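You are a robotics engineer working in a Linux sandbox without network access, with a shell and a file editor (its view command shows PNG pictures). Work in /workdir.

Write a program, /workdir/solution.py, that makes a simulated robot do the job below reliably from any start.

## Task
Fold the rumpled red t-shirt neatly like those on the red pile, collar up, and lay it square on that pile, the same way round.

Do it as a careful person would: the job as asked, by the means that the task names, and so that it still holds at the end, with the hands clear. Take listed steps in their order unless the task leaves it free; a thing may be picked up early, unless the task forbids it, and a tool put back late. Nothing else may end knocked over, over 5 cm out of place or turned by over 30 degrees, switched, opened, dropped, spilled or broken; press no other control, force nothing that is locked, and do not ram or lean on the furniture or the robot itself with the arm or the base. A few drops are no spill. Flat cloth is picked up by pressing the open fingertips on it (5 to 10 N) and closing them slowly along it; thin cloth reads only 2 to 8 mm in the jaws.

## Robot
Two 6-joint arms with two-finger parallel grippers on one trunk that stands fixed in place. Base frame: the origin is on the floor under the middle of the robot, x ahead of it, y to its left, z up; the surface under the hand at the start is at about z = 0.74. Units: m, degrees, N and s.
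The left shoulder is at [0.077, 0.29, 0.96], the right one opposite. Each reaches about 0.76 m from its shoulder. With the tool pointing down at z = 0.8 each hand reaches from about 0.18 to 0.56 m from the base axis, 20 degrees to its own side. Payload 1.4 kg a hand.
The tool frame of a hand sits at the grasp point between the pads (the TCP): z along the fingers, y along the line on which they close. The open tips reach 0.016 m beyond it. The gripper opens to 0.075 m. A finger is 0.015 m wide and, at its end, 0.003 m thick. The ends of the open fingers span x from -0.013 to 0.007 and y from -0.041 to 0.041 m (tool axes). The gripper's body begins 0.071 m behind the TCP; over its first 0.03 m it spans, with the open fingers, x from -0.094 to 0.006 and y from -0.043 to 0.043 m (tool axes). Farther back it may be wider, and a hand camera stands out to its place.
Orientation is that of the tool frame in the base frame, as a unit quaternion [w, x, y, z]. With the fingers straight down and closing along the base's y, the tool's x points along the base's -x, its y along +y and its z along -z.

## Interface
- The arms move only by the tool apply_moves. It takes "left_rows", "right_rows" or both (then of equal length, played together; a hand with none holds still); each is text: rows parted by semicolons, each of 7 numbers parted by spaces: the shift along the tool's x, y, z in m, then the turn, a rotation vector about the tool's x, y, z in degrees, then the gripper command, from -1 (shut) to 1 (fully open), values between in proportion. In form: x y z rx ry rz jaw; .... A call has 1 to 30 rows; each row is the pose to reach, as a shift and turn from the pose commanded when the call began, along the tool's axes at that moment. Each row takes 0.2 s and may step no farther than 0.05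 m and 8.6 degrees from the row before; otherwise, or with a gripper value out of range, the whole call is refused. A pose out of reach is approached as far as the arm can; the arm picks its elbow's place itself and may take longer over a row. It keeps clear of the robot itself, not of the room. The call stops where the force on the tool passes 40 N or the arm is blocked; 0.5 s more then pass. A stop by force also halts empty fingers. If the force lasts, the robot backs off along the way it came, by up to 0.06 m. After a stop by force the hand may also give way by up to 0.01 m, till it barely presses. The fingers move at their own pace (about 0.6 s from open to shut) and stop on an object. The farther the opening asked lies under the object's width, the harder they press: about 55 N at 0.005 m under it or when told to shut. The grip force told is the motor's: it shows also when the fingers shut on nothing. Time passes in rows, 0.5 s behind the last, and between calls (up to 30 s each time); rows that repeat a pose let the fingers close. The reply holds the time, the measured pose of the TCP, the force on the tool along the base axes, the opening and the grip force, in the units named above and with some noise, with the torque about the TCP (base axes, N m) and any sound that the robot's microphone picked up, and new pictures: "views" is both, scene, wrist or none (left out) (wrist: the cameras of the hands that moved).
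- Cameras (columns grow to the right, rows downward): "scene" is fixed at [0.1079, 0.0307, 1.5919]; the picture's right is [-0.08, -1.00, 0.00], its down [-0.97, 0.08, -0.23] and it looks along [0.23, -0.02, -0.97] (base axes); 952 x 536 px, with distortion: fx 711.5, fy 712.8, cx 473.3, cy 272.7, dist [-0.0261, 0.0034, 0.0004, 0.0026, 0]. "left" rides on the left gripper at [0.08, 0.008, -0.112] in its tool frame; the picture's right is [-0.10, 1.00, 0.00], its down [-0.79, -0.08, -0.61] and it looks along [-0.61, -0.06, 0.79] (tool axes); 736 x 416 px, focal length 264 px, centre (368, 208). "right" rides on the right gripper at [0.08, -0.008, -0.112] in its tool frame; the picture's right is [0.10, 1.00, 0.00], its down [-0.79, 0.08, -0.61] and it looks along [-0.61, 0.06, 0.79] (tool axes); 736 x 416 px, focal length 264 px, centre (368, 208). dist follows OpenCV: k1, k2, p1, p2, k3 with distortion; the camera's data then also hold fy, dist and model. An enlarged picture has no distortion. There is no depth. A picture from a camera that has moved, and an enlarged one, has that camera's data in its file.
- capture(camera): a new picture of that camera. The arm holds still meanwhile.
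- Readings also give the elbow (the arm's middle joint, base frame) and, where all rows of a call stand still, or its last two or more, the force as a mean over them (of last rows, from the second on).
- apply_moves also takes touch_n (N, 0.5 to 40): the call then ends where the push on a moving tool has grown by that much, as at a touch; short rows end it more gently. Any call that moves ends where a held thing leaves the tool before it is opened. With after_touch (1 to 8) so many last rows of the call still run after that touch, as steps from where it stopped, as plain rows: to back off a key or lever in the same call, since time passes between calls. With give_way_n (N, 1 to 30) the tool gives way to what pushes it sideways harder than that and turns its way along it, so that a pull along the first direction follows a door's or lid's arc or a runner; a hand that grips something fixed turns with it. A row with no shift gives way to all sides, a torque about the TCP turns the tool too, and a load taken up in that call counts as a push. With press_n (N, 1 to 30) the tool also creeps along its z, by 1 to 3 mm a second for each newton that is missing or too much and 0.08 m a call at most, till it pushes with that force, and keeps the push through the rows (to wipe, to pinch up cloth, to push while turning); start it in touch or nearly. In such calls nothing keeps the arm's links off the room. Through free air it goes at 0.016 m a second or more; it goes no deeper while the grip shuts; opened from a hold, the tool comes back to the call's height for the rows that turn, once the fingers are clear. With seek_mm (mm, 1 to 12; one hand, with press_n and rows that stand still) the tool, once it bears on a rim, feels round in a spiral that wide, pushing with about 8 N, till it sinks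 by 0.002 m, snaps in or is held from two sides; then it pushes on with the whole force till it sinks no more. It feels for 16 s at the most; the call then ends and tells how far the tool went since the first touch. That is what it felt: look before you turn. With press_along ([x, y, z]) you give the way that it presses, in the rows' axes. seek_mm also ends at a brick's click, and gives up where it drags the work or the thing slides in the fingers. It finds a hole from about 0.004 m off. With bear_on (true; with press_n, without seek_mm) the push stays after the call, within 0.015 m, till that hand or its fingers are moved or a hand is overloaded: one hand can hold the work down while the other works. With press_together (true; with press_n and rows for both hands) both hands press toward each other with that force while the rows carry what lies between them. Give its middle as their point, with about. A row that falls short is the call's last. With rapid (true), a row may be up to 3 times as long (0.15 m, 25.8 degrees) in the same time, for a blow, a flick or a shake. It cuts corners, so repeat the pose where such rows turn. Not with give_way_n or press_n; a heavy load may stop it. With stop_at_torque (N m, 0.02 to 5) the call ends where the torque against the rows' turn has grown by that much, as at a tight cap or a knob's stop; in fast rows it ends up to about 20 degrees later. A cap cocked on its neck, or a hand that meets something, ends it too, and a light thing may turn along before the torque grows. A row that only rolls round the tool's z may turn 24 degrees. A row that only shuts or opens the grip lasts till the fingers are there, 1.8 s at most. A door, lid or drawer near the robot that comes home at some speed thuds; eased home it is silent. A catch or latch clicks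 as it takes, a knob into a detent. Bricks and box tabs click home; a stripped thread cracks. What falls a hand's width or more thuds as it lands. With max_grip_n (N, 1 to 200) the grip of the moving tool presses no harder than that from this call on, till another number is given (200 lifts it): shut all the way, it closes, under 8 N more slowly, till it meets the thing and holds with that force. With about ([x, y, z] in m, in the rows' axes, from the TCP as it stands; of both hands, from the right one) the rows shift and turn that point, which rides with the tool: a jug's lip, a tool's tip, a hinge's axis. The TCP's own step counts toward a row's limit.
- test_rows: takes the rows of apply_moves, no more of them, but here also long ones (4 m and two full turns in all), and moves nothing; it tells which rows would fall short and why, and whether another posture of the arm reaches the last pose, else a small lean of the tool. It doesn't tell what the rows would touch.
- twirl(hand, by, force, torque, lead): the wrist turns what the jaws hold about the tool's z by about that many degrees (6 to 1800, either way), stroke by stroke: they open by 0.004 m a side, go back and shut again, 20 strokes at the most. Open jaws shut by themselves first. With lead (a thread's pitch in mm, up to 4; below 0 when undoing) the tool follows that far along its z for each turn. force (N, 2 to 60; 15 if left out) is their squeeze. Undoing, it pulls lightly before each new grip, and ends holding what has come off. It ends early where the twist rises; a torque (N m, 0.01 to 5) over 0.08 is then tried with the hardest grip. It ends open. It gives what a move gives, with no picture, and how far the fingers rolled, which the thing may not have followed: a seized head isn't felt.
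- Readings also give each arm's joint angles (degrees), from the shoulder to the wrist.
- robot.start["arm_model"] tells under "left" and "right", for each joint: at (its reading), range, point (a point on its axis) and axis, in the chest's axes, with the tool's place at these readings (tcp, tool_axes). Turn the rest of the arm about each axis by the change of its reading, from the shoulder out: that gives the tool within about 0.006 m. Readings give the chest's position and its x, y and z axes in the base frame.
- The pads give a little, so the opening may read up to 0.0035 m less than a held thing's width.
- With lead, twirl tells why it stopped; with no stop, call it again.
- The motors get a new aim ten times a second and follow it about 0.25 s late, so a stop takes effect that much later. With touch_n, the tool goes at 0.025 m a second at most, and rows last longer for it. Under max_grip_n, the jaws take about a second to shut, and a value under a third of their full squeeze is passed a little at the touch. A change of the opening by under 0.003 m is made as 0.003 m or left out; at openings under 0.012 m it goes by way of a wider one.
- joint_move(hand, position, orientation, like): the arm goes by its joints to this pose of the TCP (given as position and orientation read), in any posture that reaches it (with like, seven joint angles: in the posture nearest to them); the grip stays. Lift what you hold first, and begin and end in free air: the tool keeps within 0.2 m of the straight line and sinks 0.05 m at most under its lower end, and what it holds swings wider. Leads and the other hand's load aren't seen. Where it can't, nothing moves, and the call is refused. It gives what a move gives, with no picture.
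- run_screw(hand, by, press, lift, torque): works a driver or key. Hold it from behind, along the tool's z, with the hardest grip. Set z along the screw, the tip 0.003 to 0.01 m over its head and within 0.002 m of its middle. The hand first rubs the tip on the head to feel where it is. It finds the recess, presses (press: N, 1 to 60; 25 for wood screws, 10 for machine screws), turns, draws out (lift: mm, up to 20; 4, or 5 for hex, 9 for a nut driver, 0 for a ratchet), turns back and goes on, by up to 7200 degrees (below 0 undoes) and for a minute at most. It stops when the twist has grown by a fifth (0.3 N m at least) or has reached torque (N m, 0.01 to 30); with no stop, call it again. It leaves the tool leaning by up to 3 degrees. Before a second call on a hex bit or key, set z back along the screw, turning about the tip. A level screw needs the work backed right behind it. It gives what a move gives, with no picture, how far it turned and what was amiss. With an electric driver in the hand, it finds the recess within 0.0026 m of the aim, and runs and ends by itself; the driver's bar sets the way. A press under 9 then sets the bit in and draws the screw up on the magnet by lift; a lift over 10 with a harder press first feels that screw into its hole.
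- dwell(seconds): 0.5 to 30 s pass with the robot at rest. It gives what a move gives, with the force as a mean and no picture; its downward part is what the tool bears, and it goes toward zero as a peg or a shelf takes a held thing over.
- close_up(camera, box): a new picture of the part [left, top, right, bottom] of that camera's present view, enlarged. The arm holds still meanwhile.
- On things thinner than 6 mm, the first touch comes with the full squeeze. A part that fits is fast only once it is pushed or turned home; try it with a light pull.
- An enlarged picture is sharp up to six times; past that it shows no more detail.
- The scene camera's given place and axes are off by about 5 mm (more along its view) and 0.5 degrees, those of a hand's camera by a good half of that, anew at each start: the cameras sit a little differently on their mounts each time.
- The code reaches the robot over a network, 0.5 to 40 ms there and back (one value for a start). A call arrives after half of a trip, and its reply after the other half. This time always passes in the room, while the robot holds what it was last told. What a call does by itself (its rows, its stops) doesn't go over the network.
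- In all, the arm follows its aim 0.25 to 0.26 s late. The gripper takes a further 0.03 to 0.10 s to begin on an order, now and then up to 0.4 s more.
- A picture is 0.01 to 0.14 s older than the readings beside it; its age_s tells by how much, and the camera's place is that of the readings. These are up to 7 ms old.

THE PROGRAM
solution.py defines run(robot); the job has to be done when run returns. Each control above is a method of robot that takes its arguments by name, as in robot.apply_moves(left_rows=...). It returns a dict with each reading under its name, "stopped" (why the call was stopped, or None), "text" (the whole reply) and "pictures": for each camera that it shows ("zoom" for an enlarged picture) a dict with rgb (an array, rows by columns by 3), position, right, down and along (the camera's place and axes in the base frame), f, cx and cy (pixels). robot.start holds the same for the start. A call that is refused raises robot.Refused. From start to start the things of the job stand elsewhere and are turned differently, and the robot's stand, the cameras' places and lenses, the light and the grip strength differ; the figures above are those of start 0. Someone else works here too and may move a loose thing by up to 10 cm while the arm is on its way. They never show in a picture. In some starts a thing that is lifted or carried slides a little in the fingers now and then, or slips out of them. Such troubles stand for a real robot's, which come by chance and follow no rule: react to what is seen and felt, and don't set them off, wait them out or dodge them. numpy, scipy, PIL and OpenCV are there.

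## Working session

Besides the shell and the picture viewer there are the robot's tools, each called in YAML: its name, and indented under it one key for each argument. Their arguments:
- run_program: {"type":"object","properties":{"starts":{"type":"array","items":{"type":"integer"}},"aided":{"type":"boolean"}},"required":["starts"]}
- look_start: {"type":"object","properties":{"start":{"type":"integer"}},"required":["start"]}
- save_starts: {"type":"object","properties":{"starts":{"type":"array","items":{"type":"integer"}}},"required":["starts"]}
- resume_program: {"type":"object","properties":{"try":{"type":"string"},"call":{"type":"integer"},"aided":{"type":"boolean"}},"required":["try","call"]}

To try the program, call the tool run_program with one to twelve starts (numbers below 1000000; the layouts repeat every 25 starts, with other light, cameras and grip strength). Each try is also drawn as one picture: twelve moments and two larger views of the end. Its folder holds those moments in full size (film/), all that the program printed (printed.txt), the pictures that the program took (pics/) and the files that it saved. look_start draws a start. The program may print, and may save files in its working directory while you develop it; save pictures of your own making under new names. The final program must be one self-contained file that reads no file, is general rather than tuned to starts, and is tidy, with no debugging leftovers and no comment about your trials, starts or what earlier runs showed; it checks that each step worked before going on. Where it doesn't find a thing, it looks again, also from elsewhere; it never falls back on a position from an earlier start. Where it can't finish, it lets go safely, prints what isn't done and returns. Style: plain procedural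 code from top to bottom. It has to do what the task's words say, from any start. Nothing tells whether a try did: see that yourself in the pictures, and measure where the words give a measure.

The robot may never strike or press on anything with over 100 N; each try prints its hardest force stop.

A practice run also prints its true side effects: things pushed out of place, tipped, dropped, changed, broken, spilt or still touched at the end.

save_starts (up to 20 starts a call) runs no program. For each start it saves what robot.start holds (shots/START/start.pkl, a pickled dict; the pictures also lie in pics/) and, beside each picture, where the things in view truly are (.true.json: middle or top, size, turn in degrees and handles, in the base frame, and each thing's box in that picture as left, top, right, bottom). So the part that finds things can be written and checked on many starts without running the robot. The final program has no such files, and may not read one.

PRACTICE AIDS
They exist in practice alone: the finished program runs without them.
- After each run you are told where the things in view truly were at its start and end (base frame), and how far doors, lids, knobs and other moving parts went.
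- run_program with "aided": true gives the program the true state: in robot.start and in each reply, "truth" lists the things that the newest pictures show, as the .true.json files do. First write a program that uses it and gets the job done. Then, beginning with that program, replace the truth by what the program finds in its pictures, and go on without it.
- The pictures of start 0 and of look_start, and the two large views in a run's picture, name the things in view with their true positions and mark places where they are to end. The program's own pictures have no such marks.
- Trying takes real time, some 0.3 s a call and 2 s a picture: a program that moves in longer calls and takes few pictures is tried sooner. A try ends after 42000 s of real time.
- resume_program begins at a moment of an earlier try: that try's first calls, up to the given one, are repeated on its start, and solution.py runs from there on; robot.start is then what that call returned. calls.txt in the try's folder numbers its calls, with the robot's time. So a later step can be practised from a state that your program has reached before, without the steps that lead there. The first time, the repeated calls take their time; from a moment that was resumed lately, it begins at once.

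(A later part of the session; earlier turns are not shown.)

```bash
cd /workdir && diff -r /tmp/src_070 src; cat dev/dry.py; cat /tmp/lint.py
```

```text
diff -r /tmp/src_070/a_head.py src/a_head.py
41c41
< LAST_FOLD = -0.054
---
> LAST_FOLD = -0.051
47c47
< MOST_ROUNDS = 48
---
> MOST_ROUNDS = 60
63c63
< ONTO_PILE = [(0.122, 0.296), (0.119, 0.249), (0.03, 0.182), (-0.059, 0.094), (-0.095, 0.057)]
---
> ONTO_PILE = [(0.122, 0.293), (0.119, 0.246), (0.03, 0.18), (-0.057, 0.094), (-0.092, 0.057)]
diff -r /tmp/src_070/g_steps.py src/g_steps.py
208c208
<     edge = -side * (FOLDED_SIZE[1] / 2 + 0.006) - 0.007
---
>     edge = -side * (FOLDED_SIZE[1] / 2 + ROUNDED_RIM) - 0.01
211,212c211,213
<     poses = [{"right": np.r_[out_of(pile, [0.008, edge + at]) + state["offset"], TABLE + height, wrap(push + 180), lean, 0.075]}
<              for at, height in ((-0.035 * side, 0.09), (-0.03 * side, 0.015), (shift, 0.015), (shift - 0.04 * side, 0.03))]
---
>     poses = [np.r_[out_of(pile, [0.008, edge + at]) + state["offset"], TABLE + height, wrap(push + 180), lean, 0.075]
>              for at, height in ((-0.038 * side, 0.09), (-0.034 * side, 0.011), (shift, 0.011), (shift - 0.04 * side, 0.03))]
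>     poses = [raised({"right": pose}, sag("right", pose)) for pose in poses]
328a330
>     # Where the pile shows beside the shirt, a corner sticks out farther than it seems to.
330c332
<     sticks_out = max(sides[0] - low[1], high[1] - sides[1])
---
>     sticks_out = 1.3 * max(sides[0] - low[1], high[1] - sides[1])
"dry.py run/k..: kinematics only: the step for that look, and after a side fold the carry"
import os,sys,pickle,glob,numpy as np; sys.path.insert(0,'/workdir'); import solution as S
from solution import *
V='-v' in sys.argv
S.dbg=lambda *a: print('  ',*a) if a[0] in ('plan','insets','HEM','CUFFS') or V and a[0]=='stance' else 0
S.keep=lambda *a,**k:0
def play(paths,rapid=False):
    c={h[0]:round(float(clearance(h,p).min()),3) for h,p in paths.items()}; L,R=(arm_shape(h,paths.get(h,state[h]))[1] for h in HANDS); g=(length(L[:,:,None]-R[:,None])-RADII-RADII[:,None]).min()
    if V or min(c.values())<0.003 or g<0.005: print('    ',c,'gap',round(g,3),*[f"{h[0]} {p[-1][:3]} {p[-1][3:6].round()}" for h,p in paths.items()])
    if g<0.005:
        L,R=(arm_shape(h,paths.get(h,state[h]))[1] for h in HANDS); D=length(L[:,:,None]-R[:,None])-RADII-RADII[:,None]; i=np.unravel_index(D.argmin(),D.shape)
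        print('       row',i[0],'of',len(D),'balls',int(i[1]),int(i[2]),*[f"{h[0]} {p[i[0]][:3]} {p[i[0]][3:6].round()}" for h,p in paths.items()],L[min(i[0],len(L)-1),i[1]],R[min(i[0],len(R)-1),i[2]])
    for h,p in paths.items(): state[h]=p[-1]
    return True
S.play=play; S.measured=lambda h: state[h]; S.holds=lambda h: state[h][6]==0; S.tauten=lambda most: most-0.015
def aim(chart,points,goals):
    hovers={h:pose_at(points[h],.06,g[3],g[6]) for h,g in goals.items()}
    a=points['left']-points['right']
    for h in HANDS: hovers[h][:2]+=SIDE[h]*max(.11-length(a)/2,0)*unit(a)
    return S.travel(stance(hovers)[0])
def gather(goals,m,n): S.move(raised(goals,.05)); S.move(goals); S.move(raised(goals,.025,0)); return True
S.aim=aim; S.gather=gather; S.take_picture=lambda c:0; S.chart_of=lambda *a:0; S.front_marks=lambda *a:None
hl=S.hang_and_lay
def hang(lay,end,side):
    hl(lay,end,side); state['lay']=lay,end,side
S.hang_and_lay=hang
for pat in [a for a in sys.argv[1:] if a!='-v']:
  for f in sorted(glob.glob('/workdir/runs/'+pat+'_look.pkl')):
    k=pickle.load(open(f,'rb')); state.clear(); state.update(k['state']); state.update(steps=[smooth_by_hem],last=0); print(f[14:])
    state['bias']={h:np.zeros(2) for h in HANDS}; state.setdefault('touches',{h:np.zeros((0,5)) for h in HANDS})
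    chart,mask=k['chart'],k['mask']
    if 'TURN' in os.environ:
        dx,dy,da=eval(os.environ['TURN']); c=np.array([.255,.32]); src=into(np.r_[c+[dx,dy],da],GRID)+c; chart,mask=value_at(chart,src),value_at(mask,src)
    shirt=describe(chart,mask)
    if fold_sides(shirt):
        lay,end,side=state['lay']; c=out_of(end,[side*.0725,0]); h=min((end[2]+90,end[2]-90),key=lambda a:abs(wrap(a-state['pile'][2])))
        fold=np.r_[c,h]; print('   fold',fold,'overhang',-inside(state['table'],TABLE_SIZE,out_of(fold,[-.208,-.083])).round(3))
        points,goals=across_strip(fold,.166)
        if goals: print('   ',{h:g[3:6].round() for h,g in goals.items()}); carry_to_pile(dict(shirt,neck=c,frame=fold),points,goals,np.r_[berth()[:2]+state['offset'],state['pile'][2]]); let_go()
    else: smooth_by_hem(shirt)
import ast,builtins,re,collections
src=open('/workdir/solution.py').read(); t=ast.parse(src)
top=set(dir(builtins))
for n in t.body:
    if isinstance(n,ast.FunctionDef): top.add(n.name)
    elif isinstance(n,(ast.Import,ast.ImportFrom)): top|={(a.asname or a.name) for a in n.names}
    else: top|={x.id for x in ast.walk(n) if isinstance(x,ast.Name) and isinstance(x.ctx,ast.Store)}
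used=collections.Counter(x.id for x in ast.walk(t) if isinstance(x,ast.Name) and isinstance(x.ctx,ast.Load))
print('unused top',[n for n in top-set(dir(builtins)) if not used[n]])
for f in t.body:
    if not isinstance(f,ast.FunctionDef): continue
    st={x.id for x in ast.walk(f) if isinstance(x,ast.Name) and isinstance(x.ctx,ast.Store)}|{a.arg for x in ast.walk(f) if isinstance(x,ast.arguments) for a in x.args+x.kwonlyargs+[y for y in (x.vararg,x.kwarg) if y]}|{x.name for x in ast.walk(f) if isinstance(x,ast.ExceptHandler)}
    ld={x.id for x in ast.walk(f) if isinstance(x,ast.Name) and isinstance(x.ctx,ast.Load)}
    if ld-st-top: print('undefined',f.name,ld-st-top)
    if st-ld-{'_'}: print('unused',f.name,st-ld-{'_'})
print(collections.Counter(re.findall(r'state\["([^"]+)"\]',src)))
print('longest',sorted(len(l) for l in src.split('\n'))[-8:])
```

```bash
cd /workdir && cat src/a_head.py src/b_arm.py src/c_move.py
```

```text
"""Folds the rumpled t-shirt like those on the pile and lays it on that pile.

The shirt is opened and smoothed by hanging it from both hands and drawing it onto the table: by its
cuffs, then by its hem. Hung from one fold line and laid down to and fro, it becomes a strip with
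both sides turned under. Lifted across its middle, the strip doubles, and so it is laid on the pile.
Every step is chosen from a fresh look at the shirt, so a step that fails is made good.
"""
import cv2
import numpy as np
from scipy.spatial import cKDTree
from scipy.spatial.transform import Rotation

# The robot. A pose is: fingertip x, y, z, yaw, lean toward x, lean toward y, opening.
HANDS = ("left", "right")
SIDE = {"left": 1, "right": -1}
BASE = {"left": np.array([0.06, 0.3, 0.96]), "right": np.array([0.06, -0.3, 0.96])}
JOINT_LOW = np.array([-148, -88, 20, -88, 2, -118])
JOINT_HIGH = np.array([173, 118, 175, 88, 178, 118])
TRUNK = np.array([0.163, 0.42, 0.85])
RADII = np.array([0.015, 0.035, 0.06, 0.025, 0.04, 0.04, 0.05, 0.045, 0.055, 0.065, 0.05])
TIP = 0.017
FINGER_EDGE = 0.0003
EMPTY_JAWS = 0.0012
HEM_LAYERS = 0.0021
TWO_LAYERS = 0.0028
THREE_LAYERS = 0.005
PARKS = {"left": (0.2, 0.56), "right": (0.14, -0.58)}
LEANS = np.array([(x, y) for x in range(-80, 81, 10) for y in range(-80, 81, 10) if np.hypot(x, y) < 87], float)
LEVEL_LEANS = np.array([(along, across) for along in range(-35, 41, 5) for across in (-1, 0, 1)], float)

# The table and the shirts. Places on a shirt are reckoned from the hull of its printed boat.
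TABLE = 0.74
TABLE_SIZE = np.array([0.55, 0.9])
PILE_TO_TABLE_MIDDLE = (0.06, 0.3)
PILE_HEIGHT = 0.042
FOLDED_SIZE = np.array([0.222, 0.182])
ROUNDED_RIM = 0.003
HALF_BODY = 0.157
STRIP_WIDTH = 0.164
SIDE_FOLD = 0.076
LAST_FOLD = -0.051
MOST_MISS = 0.025
MOST_STICKING_OUT = 0.015
MOST_CREASE = 0.06
HULL_TO_MIDDLE = 0.08
PRINT_AREA = 0.0036
MOST_ROUNDS = 60

# Ways to lay down cloth that hangs from both hands, reckoned from where the hands end: (toward the
# cloth, to the left). A path's places are: toward the cloth, height, and how much higher one hand is.
BY_CORNERS = {"span": 0.37, "path": [(0.325, 0.4, 0.04), (0.28, 0.32, 0.04), (0.1, 0.125, 0.02), (0, 0.03, -0.02)],
              "covers": [(-0.03, 0.2), (-0.01, -0.18), (0.1, -0.18), (0.22, 0.19), (0.22, -0.1), (0.35, 0)]}
BY_CUFFS = {"span": 0.42, "path": [(0.33, 0.36, 0), (0.31, 0.29, 0), (0.08, 0.09, 0), (0, 0.02, 0)],
            "covers": [(q, k * t) for q, t in ((-0.06, 0.05), (-0.04, 0.21), (0.05, 0.22), (0.17, 0.16), (0.3, 0.15)) for k in (1, -1)]}
BY_HEM = {"span": 0.29, "path": [(0.435, 0.44, 0), (0.415, 0.395, 0), (0.21, 0.21, 0), (0.06, 0.06, 0), (0, 0.014, 0)],
          "covers": [(q, k * t) for q, t in ((0, 0.14), (0.12, 0.16), (0.25, 0.185), (0.35, 0.17), (0.4, 0.06)) for k in (1, -1)]}
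BY_RIM = dict(BY_CUFFS, span=0.44, path=[(0.35, 0.43, 0), (0.33, 0.32, 0), (0.08, 0.09, 0), (0, 0.02, 0)])
BY_FOLD = {"span": 0.11, "path": [(0.225, 0.315, 0), (0.22, 0.205, 0), (0.03, 0.05, 0), (0, 0.02, 0)],
           "covers": [(q, t) for q in (-0.04, 0.1, 0.235) for t in (-0.13, 0.13)]}
TO_AND_FRO = {"span": 0.38, "path": [(-0.03, 0.335, 0), (-0.025, 0.293, 0), (0.116, 0.153, 0), (0.21, 0.141, 0),
                                     (0.146, 0.136, 0), (0.035, 0.045, 0), (0, 0.017, 0)],
              "covers": [(q, t) for q in (-0.025, 0.17) for t in np.linspace(-0.22, 0.22, 9)]}
ONTO_PILE = [(0.122, 0.293), (0.119, 0.246), (0.03, 0.18), (-0.057, 0.094), (-0.092, 0.057)]

# Charts are views from straight above, in which each cell holds what is seen there.
CELL = 0.002
GRID = np.stack(np.meshgrid(np.arange(0.1, 0.95, CELL), np.arange(-0.8, 0.8, CELL), indexing="ij"), -1)
UNSEEN, OTHER, BLUE, PALE, RED = range(5)

state = {}
import os, re, time, pickle  # dbg
np.set_printoptions(precision=3, suppress=True, linewidth=200)  # dbg
T0 = time.time()  # dbg
def dbg(*a): print(f"[{time.time()-T0:.0f}|{state['reply'].get('time_s')}]", *a, file=open("log.txt", "a"))  # dbg
def which(): return int(re.search(r"start(\d+)", os.getcwd()).group(1))  # dbg
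def V(name): return {**dict(redo=0, once=0, strip=0), **VARIANTS.get(int(os.environ.get("VAR", which() // 100 % 10)), {})}[name]  # dbg
VARIANTS = {7: dict(redo=1), 1: dict(once=1), 2: dict(strip=1, once=1)}  # dbg
def keep(name, **k): state["kept"] = state.get("kept", 0) + 1; pickle.dump(dict(k, state={a: b for a, b in state.items() if a not in ("robot", "last", "steps")}), open(f"k{state['kept']:02d}_{name}.pkl", "wb"))  # dbg


# ---------------------------------------------------------------- plane geometry

def unit(v):
    v = np.asarray(v, float)
    return v / (length(v)[..., None] + 1e-12)


def length(v):
    return np.sqrt(np.einsum("...i,...i", v, v))


def way(angle):
    return np.stack([np.cos(np.radians(angle)), np.sin(np.radians(angle))], -1)


def heading(v):
    return np.degrees(np.arctan2(v[..., 1], v[..., 0]))


def wrap(angle, period=360):
    return (angle + period / 2) % period - period / 2


def into(frame, points):
    """Points as (ahead, to the left) in a frame, which is (x, y, heading)."""
    return (points - frame[:2]) @ way([frame[2], frame[2] + 90]).T


def out_of(frame, points):
    return frame[:2] + np.asarray(points) @ way([frame[2], frame[2] + 90])


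def ahead_of(frame, by):
    return np.r_[out_of(frame, [by, 0]), frame[2]]


def inside(frame, size, points):
    """How far the points lie inside the rectangle of that size around the frame."""
    margins = size / 2 - np.abs(into(frame, points))
    return np.minimum(margins[..., 0], margins[..., 1])


def bearing(hand, point):
    return heading(point[..., :2] - BASE[hand][:2])


# ---------------------------------------------------------------- the arms' postures

def tool_axes(poses):
    angles = np.radians(np.atleast_2d(poses)[:, 3:6])
    zero = np.zeros(len(angles))
    lean = Rotation.from_rotvec(np.c_[angles[:, 2], -angles[:, 1], zero])
    yaw = Rotation.from_rotvec(np.c_[zero, zero, angles[:, 0]])
    return lean.as_matrix() @ yaw.as_matrix() * [-1, 1, -1]


def measured(hand):
    reply = state["reply"]
    axes = Rotation.from_quat(np.roll(reply[hand + "_orientation"], -1)).as_matrix()
    lean = unit(axes[:2, 2]) * np.degrees(np.arccos(np.clip(-axes[2, 2], -1, 1)))
    pose = np.r_[reply[hand + "_position"] + TIP * axes[:, 2], 0, lean, reply[hand + "_width"]]
    yaw = -heading((tool_axes(pose)[0].T @ axes)[:, 0])
    pose[3] = bearing(hand, pose) + wrap(yaw - bearing(hand, pose))
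    return pose


def arm_shape(hand, poses):
    """The room left in the joints, as a length, and the centres of balls that cover hand and arm."""
    poses = np.atleast_2d(poses)
    axes, tip, up = tool_axes(poses), poses[:, :3], np.array([0, 0, 1.0])
    wrist = tip - axes @ [0.044, 0, 0.1665 + TIP]
    out = unit((wrist - BASE[hand]) * [1, 1, 0])
    across = np.cross(up, out)
    pitch = np.arctan2((axes[:, :, 2] * out).sum(1), axes[:, 2, 2]) % (2 * np.pi)
    link = out * np.sin(pitch)[:, None] + up * np.cos(pitch)[:, None]
    motor = np.cross(link, across)
    shoulder, knuckle = BASE[hand] + 0.02 * out, wrist - 0.0738 * link
    span = length(knuckle - shoulder)
    bend = np.arccos(np.clip((span**2 - 0.264**2 - 0.2522**2) / (2 * 0.264 * 0.2522), -1, 1))
    swing = np.arctan2(((knuckle - shoulder) * out).sum(1), knuckle[:, 2] - shoulder[:, 2])
    swing -= np.arctan2(0.2522 * np.sin(bend), 0.264 + 0.2522 * np.cos(bend))
    elbow = shoulder + 0.264 * (out * np.sin(swing)[:, None] + up * np.cos(swing)[:, None])
    roll = np.arctan2(-(axes[:, :, 1] * motor).sum(1), -(axes[:, :, 0] * motor).sum(1))
    joints = np.degrees(np.c_[-SIDE[hand] * np.arctan2(out[:, 1], out[:, 0]), swing, bend + 0.24,
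                              pitch - swing - bend - 0.24, np.arccos((axes[:, :, 2] * across).sum(1)), roll])
    slack = np.minimum(np.minimum(joints - JOINT_LOW, JOINT_HIGH - joints).min(1) / 500, 0.512 - span)
    balls = [tip + axes @ p for p in ([0, 0, -0.015], [-0.02, 0, -0.06], [-0.044, 0, -0.105], [0.08, 0, -0.133])]
    balls += [wrist, wrist + 0.062 * motor] + [knuckle + k * (elbow - knuckle) for k in (0, 0.33, 0.66, 1)]
    return slack, np.stack(balls + [(elbow + shoulder) / 2], 1)


def levers(hand, pose):
    """How far the fingertips rise or sink for each radian of the shoulder, the elbow and the first two joints of the wrist."""
    balls = arm_shape(hand, pose)[1][0]
    out, motor = way(bearing(hand, balls[4])), unit(balls[5] - balls[4])
    return np.r_[(pose[:2] - [BASE[hand][:2], balls[9, :2], balls[6, :2]]) @ out, np.cross(motor, pose[:3] - balls[4])[2]]


def sag(hand, pose):
    """How much lower the fingertips truly are than they read, going by the heights at which they have met the table."""
    arms, heights = state["touches"][hand][:, :4], state["touches"][hand][:, 4]
    return levers(hand, pose) @ np.linalg.solve(arms.T @ arms + 0.0035 * np.eye(4), arms.T @ heights)


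def note_touch(hand):
    """Notes the height at which the hand presses on the cloth, unless that is too far off to be the table's."""
    pose = measured(hand)
    slope = tool_axes(pose)[0, 2, 0]
    height = pose[2] - TABLE - max(-0.007 * slope, 0.013 * slope) - 0.0025
    dbg("touch", hand, round(height * 1000), "expected", round(sag(hand, pose) * 1000))  # dbg
    if abs(height - sag(hand, pose)) < 0.022:
        state["touches"][hand] = np.vstack([state["touches"][hand], np.r_[levers(hand, pose), height]])


def from_wall(points):
    """How far points lie before the wall behind the table. Till the table is found, the arms stay near."""
    if "table" not in state:
        return 0.62 - points[..., 0]
    return TABLE_SIZE[0] / 2 - (points[..., :2] - state["table"][:2]) @ way(state["table"][2])


def clearance(hand, poses, stretch=0.0):
    """How far each pose is from the wall, the table, the pile, the robot's own body and, plus the stretch, a joint's end."""
    slack, balls = arm_shape(hand, poses)
    wall = from_wall(balls) - RADII - 0.015
    trunk = length(np.maximum(np.abs(balls) - TRUNK, 0)) - RADII
    table = balls[:, 2:, 2] - TABLE - RADII[2:] * 0.8
    if "pile" in state:
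        beside = np.maximum(-inside(state["pile"], FOLDED_SIZE, balls[:, 2:, :2] - state["offset"]), 0)
        table = np.minimum(table, np.hypot(beside, balls[:, 2:, 2] - TABLE - PILE_HEIGHT) - RADII[2:])
    posts = balls[:, :6, None] - list(BASE.values())
    posts[..., 2] = np.maximum(posts[..., 2] - 0.2, 0)
    posts = length(posts).min(2) - RADII[:6] - 0.055
    return np.minimum(slack + stretch, np.concatenate([wall, trunk, table, posts], 1).min(1))


def arms_apart(left, right):
    """The gaps between two arms, given as their balls. Elbows get more room, as they lag when the hands rise."""
    radii = RADII + 0.02 * (np.arange(len(RADII)) > 7)
    return (length(left[..., :, None, :] - right[..., None, :, :]) - radii - radii[:, None]).min((-2, -1))


def leaned(hand, poses, checked):
    """The poses, each with the least further lean that makes it reachable and, unless that is checked already, clear."""
    further = np.arange(-60, 96, 5.0)
    tries = np.repeat(poses[:, None], len(further), 1)
    tries[..., 4:6] += further[:, None] * way(bearing(hand, poses))[:, None]
    room = arm_shape(hand, tries.reshape(-1, 7))[0] + 0.002 if checked else clearance(hand, tries.reshape(-1, 7))
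    return tries[np.arange(len(poses)), np.argmax(np.minimum(room, 0.004).reshape(len(poses), -1) - np.abs(further) * 2e-5, 1)]


def turned_to_reach(hand, pose):
    """The pose, turned about the vertical by as little as brings it within reach."""
    turns = np.arange(-30, 31, 3.0)
    tries = np.array([np.r_[pose[:3], pose[3] + turn, out_of([0, 0, turn], pose[4:6]), pose[6]] for turn in turns])
    return tries[np.argmax(np.minimum(clearance(hand, tries), 0.003) - np.abs(turns) * 1e-4)]


def postures(hand, wish, level, before, give):
    """Poses at the wished fingertip place, with their costs. Level ones set both fingertips down within 2 mm.

    However a hand leans, its jaws are to close across the wished yaw, give or take so many degrees.
    """
    usual = bearing(hand, wish) if before is None else before[hand][3]
    wish = np.r_[wish[:3], usual + wrap(wish[3] - usual), wish[4:]]
    yaws = wish[3] + give * np.linspace(-2.25, 2.25, 13 if level else 7)
    leans = np.tile(LEANS, (len(yaws), 1, 1))
    if level:
        leans = np.array([out_of([0, 0, yaw], LEVEL_LEANS * [1, 0.11 / wish[6]]) for yaw in yaws])
    poses = np.tile(wish, (*leans.shape[:2], 1))
    poses[..., 3], poses[..., 4:6] = yaws[:, None], leans
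    poses = poses.reshape(-1, 7)
    cost = length((poses - wish)[:, 3:6] / [give, 35, 35]) ** 2
    if level:
        cost += 1.5 * np.tile(np.abs(LEVEL_LEANS[:, 1]), len(yaws))
    askew = poses[:, 3] - heading(poses[:, 4:6])
    roll = wrap(heading(way(askew) * np.c_[np.cos(np.radians(length(poses[:, 4:6]))), np.ones(len(poses))]) - askew)
    poses[:, 3] += roll
    cost += (roll / 40) ** 2 + np.maximum(0.015 - clearance(hand, poses, 0.008 * level), 0) * 1500
    cost += np.maximum(np.abs(poses[:, 3] - bearing(hand, wish)) - 120, 0)
    if before is not None:
        cost += length((poses - before[hand])[:, 4:6] / 70) ** 2
    best = np.argsort(cost)[:70]
    return poses[best], cost[best]


def stance(wishes, level=False, before=None, give=20):
    """Reachable poses for one hand or both, as like the wished ones as may be, and how awkward they are."""
    poses, costs = zip(*[postures(hand, wishes[hand], level, before, give) if hand in wishes else (state[hand][None], np.zeros(1))
                         for hand in HANDS])
    gap = arms_apart(arm_shape("left", poses[0])[1][:, None], arm_shape("right", poses[1])[1])
    cost = costs[0][:, None] + costs[1] + np.maximum(0.015 - gap, 0) * 1500
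    best = np.unravel_index(np.argmin(cost), cost.shape)
    chosen = {hand: choices[k] for hand, choices, k in zip(HANDS, poses, best) if hand in wishes}
    return {hand: pose + np.eye(7)[2] * sag(hand, pose) for hand, pose in chosen.items()}, cost[best]


def stances(all_wishes, give=20):
    """The legs of a move through these wishes, with postures that follow smoothly on one another."""
    legs = [present()]
    for wishes in all_wishes:
        legs.append(dict(stance(wishes, before=legs[-1], give=give)[0], step=0.04))
    return legs[1:]


# ---------------------------------------------------------------- moving

def play(paths, rapid=False):
    """Sends the hands along their paths, a pose a row. Tells whether they got to the end."""
    for hand, path in paths.items():  # dbg
        if clearance(hand, path).min() < 0: dbg("!! tight", hand, path[clearance(hand, path).argmin()], clearance(hand, path).min().round(3))  # dbg
    if least_gap(paths) < 0.003: dbg("!! arms", least_gap(paths).round(3))  # dbg
    for first in range(0, len(next(iter(paths.values()))), 30):
        rows = {}
        for hand, path in paths.items():
            part = np.vstack([state[hand], path[first:first + 30]])
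            axes = tool_axes(part)
            tcp = part[:, :3] - TIP * axes[:, :, 2]
            turn = np.degrees(Rotation.from_matrix(axes[0].T @ axes).as_rotvec())
            numbers = np.c_[(tcp - tcp[0]) @ axes[0], turn, np.clip(part[:, 6] / 0.0375 - 1, -1, 1)]
            rows[hand + "_rows"] = ";".join(" ".join(f"{v:.5f}" for v in row) for row in numbers[1:])
        try:
            reply = state["reply"] = state["robot"].apply_moves(rapid=rapid, **rows)
        except state["robot"].Refused as refusal:
            print("A move was refused:", refusal)
            return False
        cut_short = reply["stopped"] or "out of reach" in reply["text"] or "now the measured one" in reply["text"]
        for hand, path in paths.items():
            end = path[first:first + 30][-1]
            state[hand] = np.r_[measured(hand)[:6], state[hand][6]] if cut_short else end
        dbg("   ", *[f"|{h[0]} {measured(h)[:3]} {measured(h)[3:6].round()} e={((measured(h) - state[h])[:3] * 1000).round()} F={reply[h + '_contact_force']} w={reply[h + '_width']}" for h in paths], [l for l in reply["text"].split("\n") if l and not l.startswith(("time_s", "left_", "right_", "chest", "left joints", "right joints"))] or "")  # dbg
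        if cut_short:
            return False
    return True


def route(legs):
    """Cuts legs into rows. A leg maps hands to their next poses, and may give the "step" of a row and say that it is "checked"."""
    paths = {hand: [state[hand]] for hand in HANDS if any(hand in leg for leg in legs)}
    limits = []
    for leg in legs:
        step = leg.get("step", 0.044)
        turn = 7.5 * max(step / 0.044, 1)
        ways = {hand: leg.get(hand, path[-1]) - path[-1] for hand, path in paths.items()}
        count = int(max(max(length(w[:3]) / step, length(w[3:6]) / turn) for w in ways.values()) + 0.99) or 1
        limits += [1.1 * turn] * count
        for hand, path in paths.items():
            path.extend(leaned(hand, path[-1] + np.outer(np.arange(1, count + 1) / count, ways[hand]), "checked" in leg))
    turns = [Rotation.from_matrix(tool_axes(path)) for path in paths.values()]
    parts = (np.degrees(np.max([(t[:-1].inv() * t[1:]).magnitude() for t in turns], 0)) // limits + 1).astype(int)
    times = np.concatenate([k + np.arange(1, n + 1) / n for k, n in enumerate(parts)])
    return {hand: np.stack([np.interp(times, np.arange(len(path)), column) for column in np.transpose(path)], 1)
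            for hand, path in paths.items()}


def least_gap(paths):
    return arms_apart(*[arm_shape(hand, paths.get(hand, state[hand]))[1] for hand in HANDS]).min()


def move(*legs):
    return play(route(legs))


def pose_at(point, height, yaw, opening=0.0, lean=(0, 0)):
    """A pose over a place on the charts, which lie a little off from where the hands reckon they are."""
    if inside(state["pile"], FOLDED_SIZE, point) > -0.02 and height > 0:
        height = max(height, PILE_HEIGHT + 0.012)
    point = point - max(0.035 - from_wall(point), 0) * way(state["table"][2])
    return np.r_[point + state["offset"], TABLE + height, yaw, lean, opening]


def raised(poses, by, opening=None):
    return {hand: np.r_[p[:2], p[2] + by, p[3:6], p[6] if opening is None else opening] for hand, p in poses.items()}


def present(hands=HANDS):
    return {hand: state[hand] for hand in hands}


def travel(goals, first=()):
    """Swings empty hands round their shoulders to the goals, clear above all that lies on the table."""
    legs = [{} for _ in range(4)]
    for hand, goal in goals.items():
        ends = np.array([first[-1].get(hand, state[hand]) if first else state[hand], goal])
        radii, angles = length(ends[:, :2] - BASE[hand][:2]), bearing(hand, ends)
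        far = length(ends[1, :2] - ends[0, :2]) > 0.06
        for leg, share, least in zip(legs, (0, 0.33, 0.67, 1), (0.1, 0.15, 0.15, 0.1)):
            blend = np.array([1 - share, share])
            leg[hand] = blend @ ends
            leg[hand][:3] = *(BASE[hand][:2] + blend @ radii * way(blend @ angles)), max(leg[hand][2], TABLE + least * far)
    found = []
    for order in ([HANDS], [["left"], ["right"]], [["right"], ["left"]])[:2 * len(goals) - 1]:
        swing = [dict({h: leg[h] for h in hands if h in leg}, step=0.075) for hands in order for leg in legs]
        found.append(route([*first, *swing, goals]))
        if least_gap(found[-1]) > 0.003:
            break
    return play(max(found, key=lambda paths: round(least_gap(paths), 3)), rapid=True)


def unwind(hand, goal):
    """Brings an arm that is caught in a wrong posture to the goal by its joints."""
    robot, axes = state["robot"], tool_axes(goal)[0]
    try:
        state["reply"] = robot.joint_move(hand=hand, position=(goal[:3] - TIP * axes[:, 2]).tolist(), like=list(robot.start[hand + "_joint angles"]),
                                          orientation=np.roll(Rotation.from_matrix(axes).as_quat(), 1).tolist())
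        dbg("!! unwound", hand, measured(hand), goal, state["reply"]["text"])  # dbg
        state[hand] = np.r_[(measured(hand) if state["reply"]["stopped"] else goal)[:6], state[hand][6]]
    except robot.Refused as refusal:
        print("A move was refused:", refusal)


def park(first=()):
    """Takes both arms out of the scene camera's view of the table."""
    goals = {}
    for hand in HANDS:
        place = np.array(PARKS[hand])
        if length(state[hand][:2] - place) > 0.02:
            roll = np.clip(state[hand][3] - bearing(hand, place), -70, 70)
            goals[hand] = np.r_[place, TABLE + 0.22, bearing(hand, place) + roll, 0, 0, 0.035]
    if goals and not travel(goals, first):
        for hand, goal in goals.items():
            if not travel({hand: goal}):
                unwind(hand, goal)
    for hand in goals:
        if length((measured(hand) - state[hand])[:6] / [1, 1, 1, 300, 300, 300]) > 0.02:
            dbg("!! resync", hand, measured(hand) - state[hand])  # dbg
            state[hand] = np.r_[measured(hand)[:6], state[hand][6]]


def let_go():
    """Opens the fingers a little where they are, draws them out of the cloth and parks the arms."""
    shut = present([hand for hand in HANDS if state[hand][6] == 0])
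    legs = [raised(shut, by, 0.028) for by in (0.003, 0.006, 0.055) if shut]
    for hand in shut:
        legs[-1][hand][:2] -= 0.04 * tool_axes(shut[hand])[0, :2, 2]
    park(legs)


def holds(hand):
    return state[hand][6] == 0 and EMPTY_JAWS < state["reply"][hand + "_width"] < 0.02


def press(goals, force):
    """Presses the open fingertips on the cloth at the goals, and tells whether they got there."""
    lags = {hand: (measured(hand) - state[hand])[2] for hand in goals}
    lags = {hand: lag - np.clip(lag, -0.002, 0.002) for hand, lag in lags.items()}
    close = {hand: goal + np.eye(7)[2] * (0.002 + FINGER_EDGE * length(goal[4:6])) for hand, goal in goals.items()}
    if not move(dict(raised(goals, 0.026), checked=True), dict(close, step=0.0075, checked=True)):
        return False
    for _ in range(9):
        pushes = {h: state["reply"][h + "_contact_force"][2] + 1500 * ((measured(h) - state[h])[2] - lags[h]) for h in goals}
        deeper = {h: state[h] - np.eye(7)[2] * np.clip((force - pushes[h]) / 2500, 0.002, 0.005) for h in goals if pushes[h] < force}
        if not deeper or not move(dict(deeper, checked=True)):
            break
    return True


def shut_along(hands):
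    """Shuts the fingers along what they press on."""
    shut = raised(present(hands), -0.001, 0)
    for pose in shut.values():
        pose[:2] -= 0.002 * way(pose[3])
    move(*[dict(leg, checked=True) for leg in (shut, shut, raised(shut, 0.002))])
    if any(state["reply"][hand + "_width"] > 0.009 for hand in hands):
        move(dict(raised(present(hands), 0, 0), checked=True))


def between(left, right):
    """The true way from the right fingertips to the left ones, given the hands' poses."""
    return (left - right)[:3] - np.r_[state["bias"]["left"] - state["bias"]["right"], sag("left", left) - sag("right", right)]


def tauten(most):
    """Draws the hands apart till the cloth between them holds them back, and gives their distance."""
    while True:
        across, span = between(state["left"], state["right"]), length(between(*map(measured, HANDS)))
        apart = {hand: state[hand] + np.r_[SIDE[hand] * 0.01 * unit(across), 0, 0, 0, 0] for hand in HANDS}
        apart = {hand: pose for hand, pose in apart.items() if from_wall(pose[:2] - state["offset"]) > 0.03}
        if length(across) - span > 0.009 or length(across) > most or not apart or not move(apart):
            return span
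```

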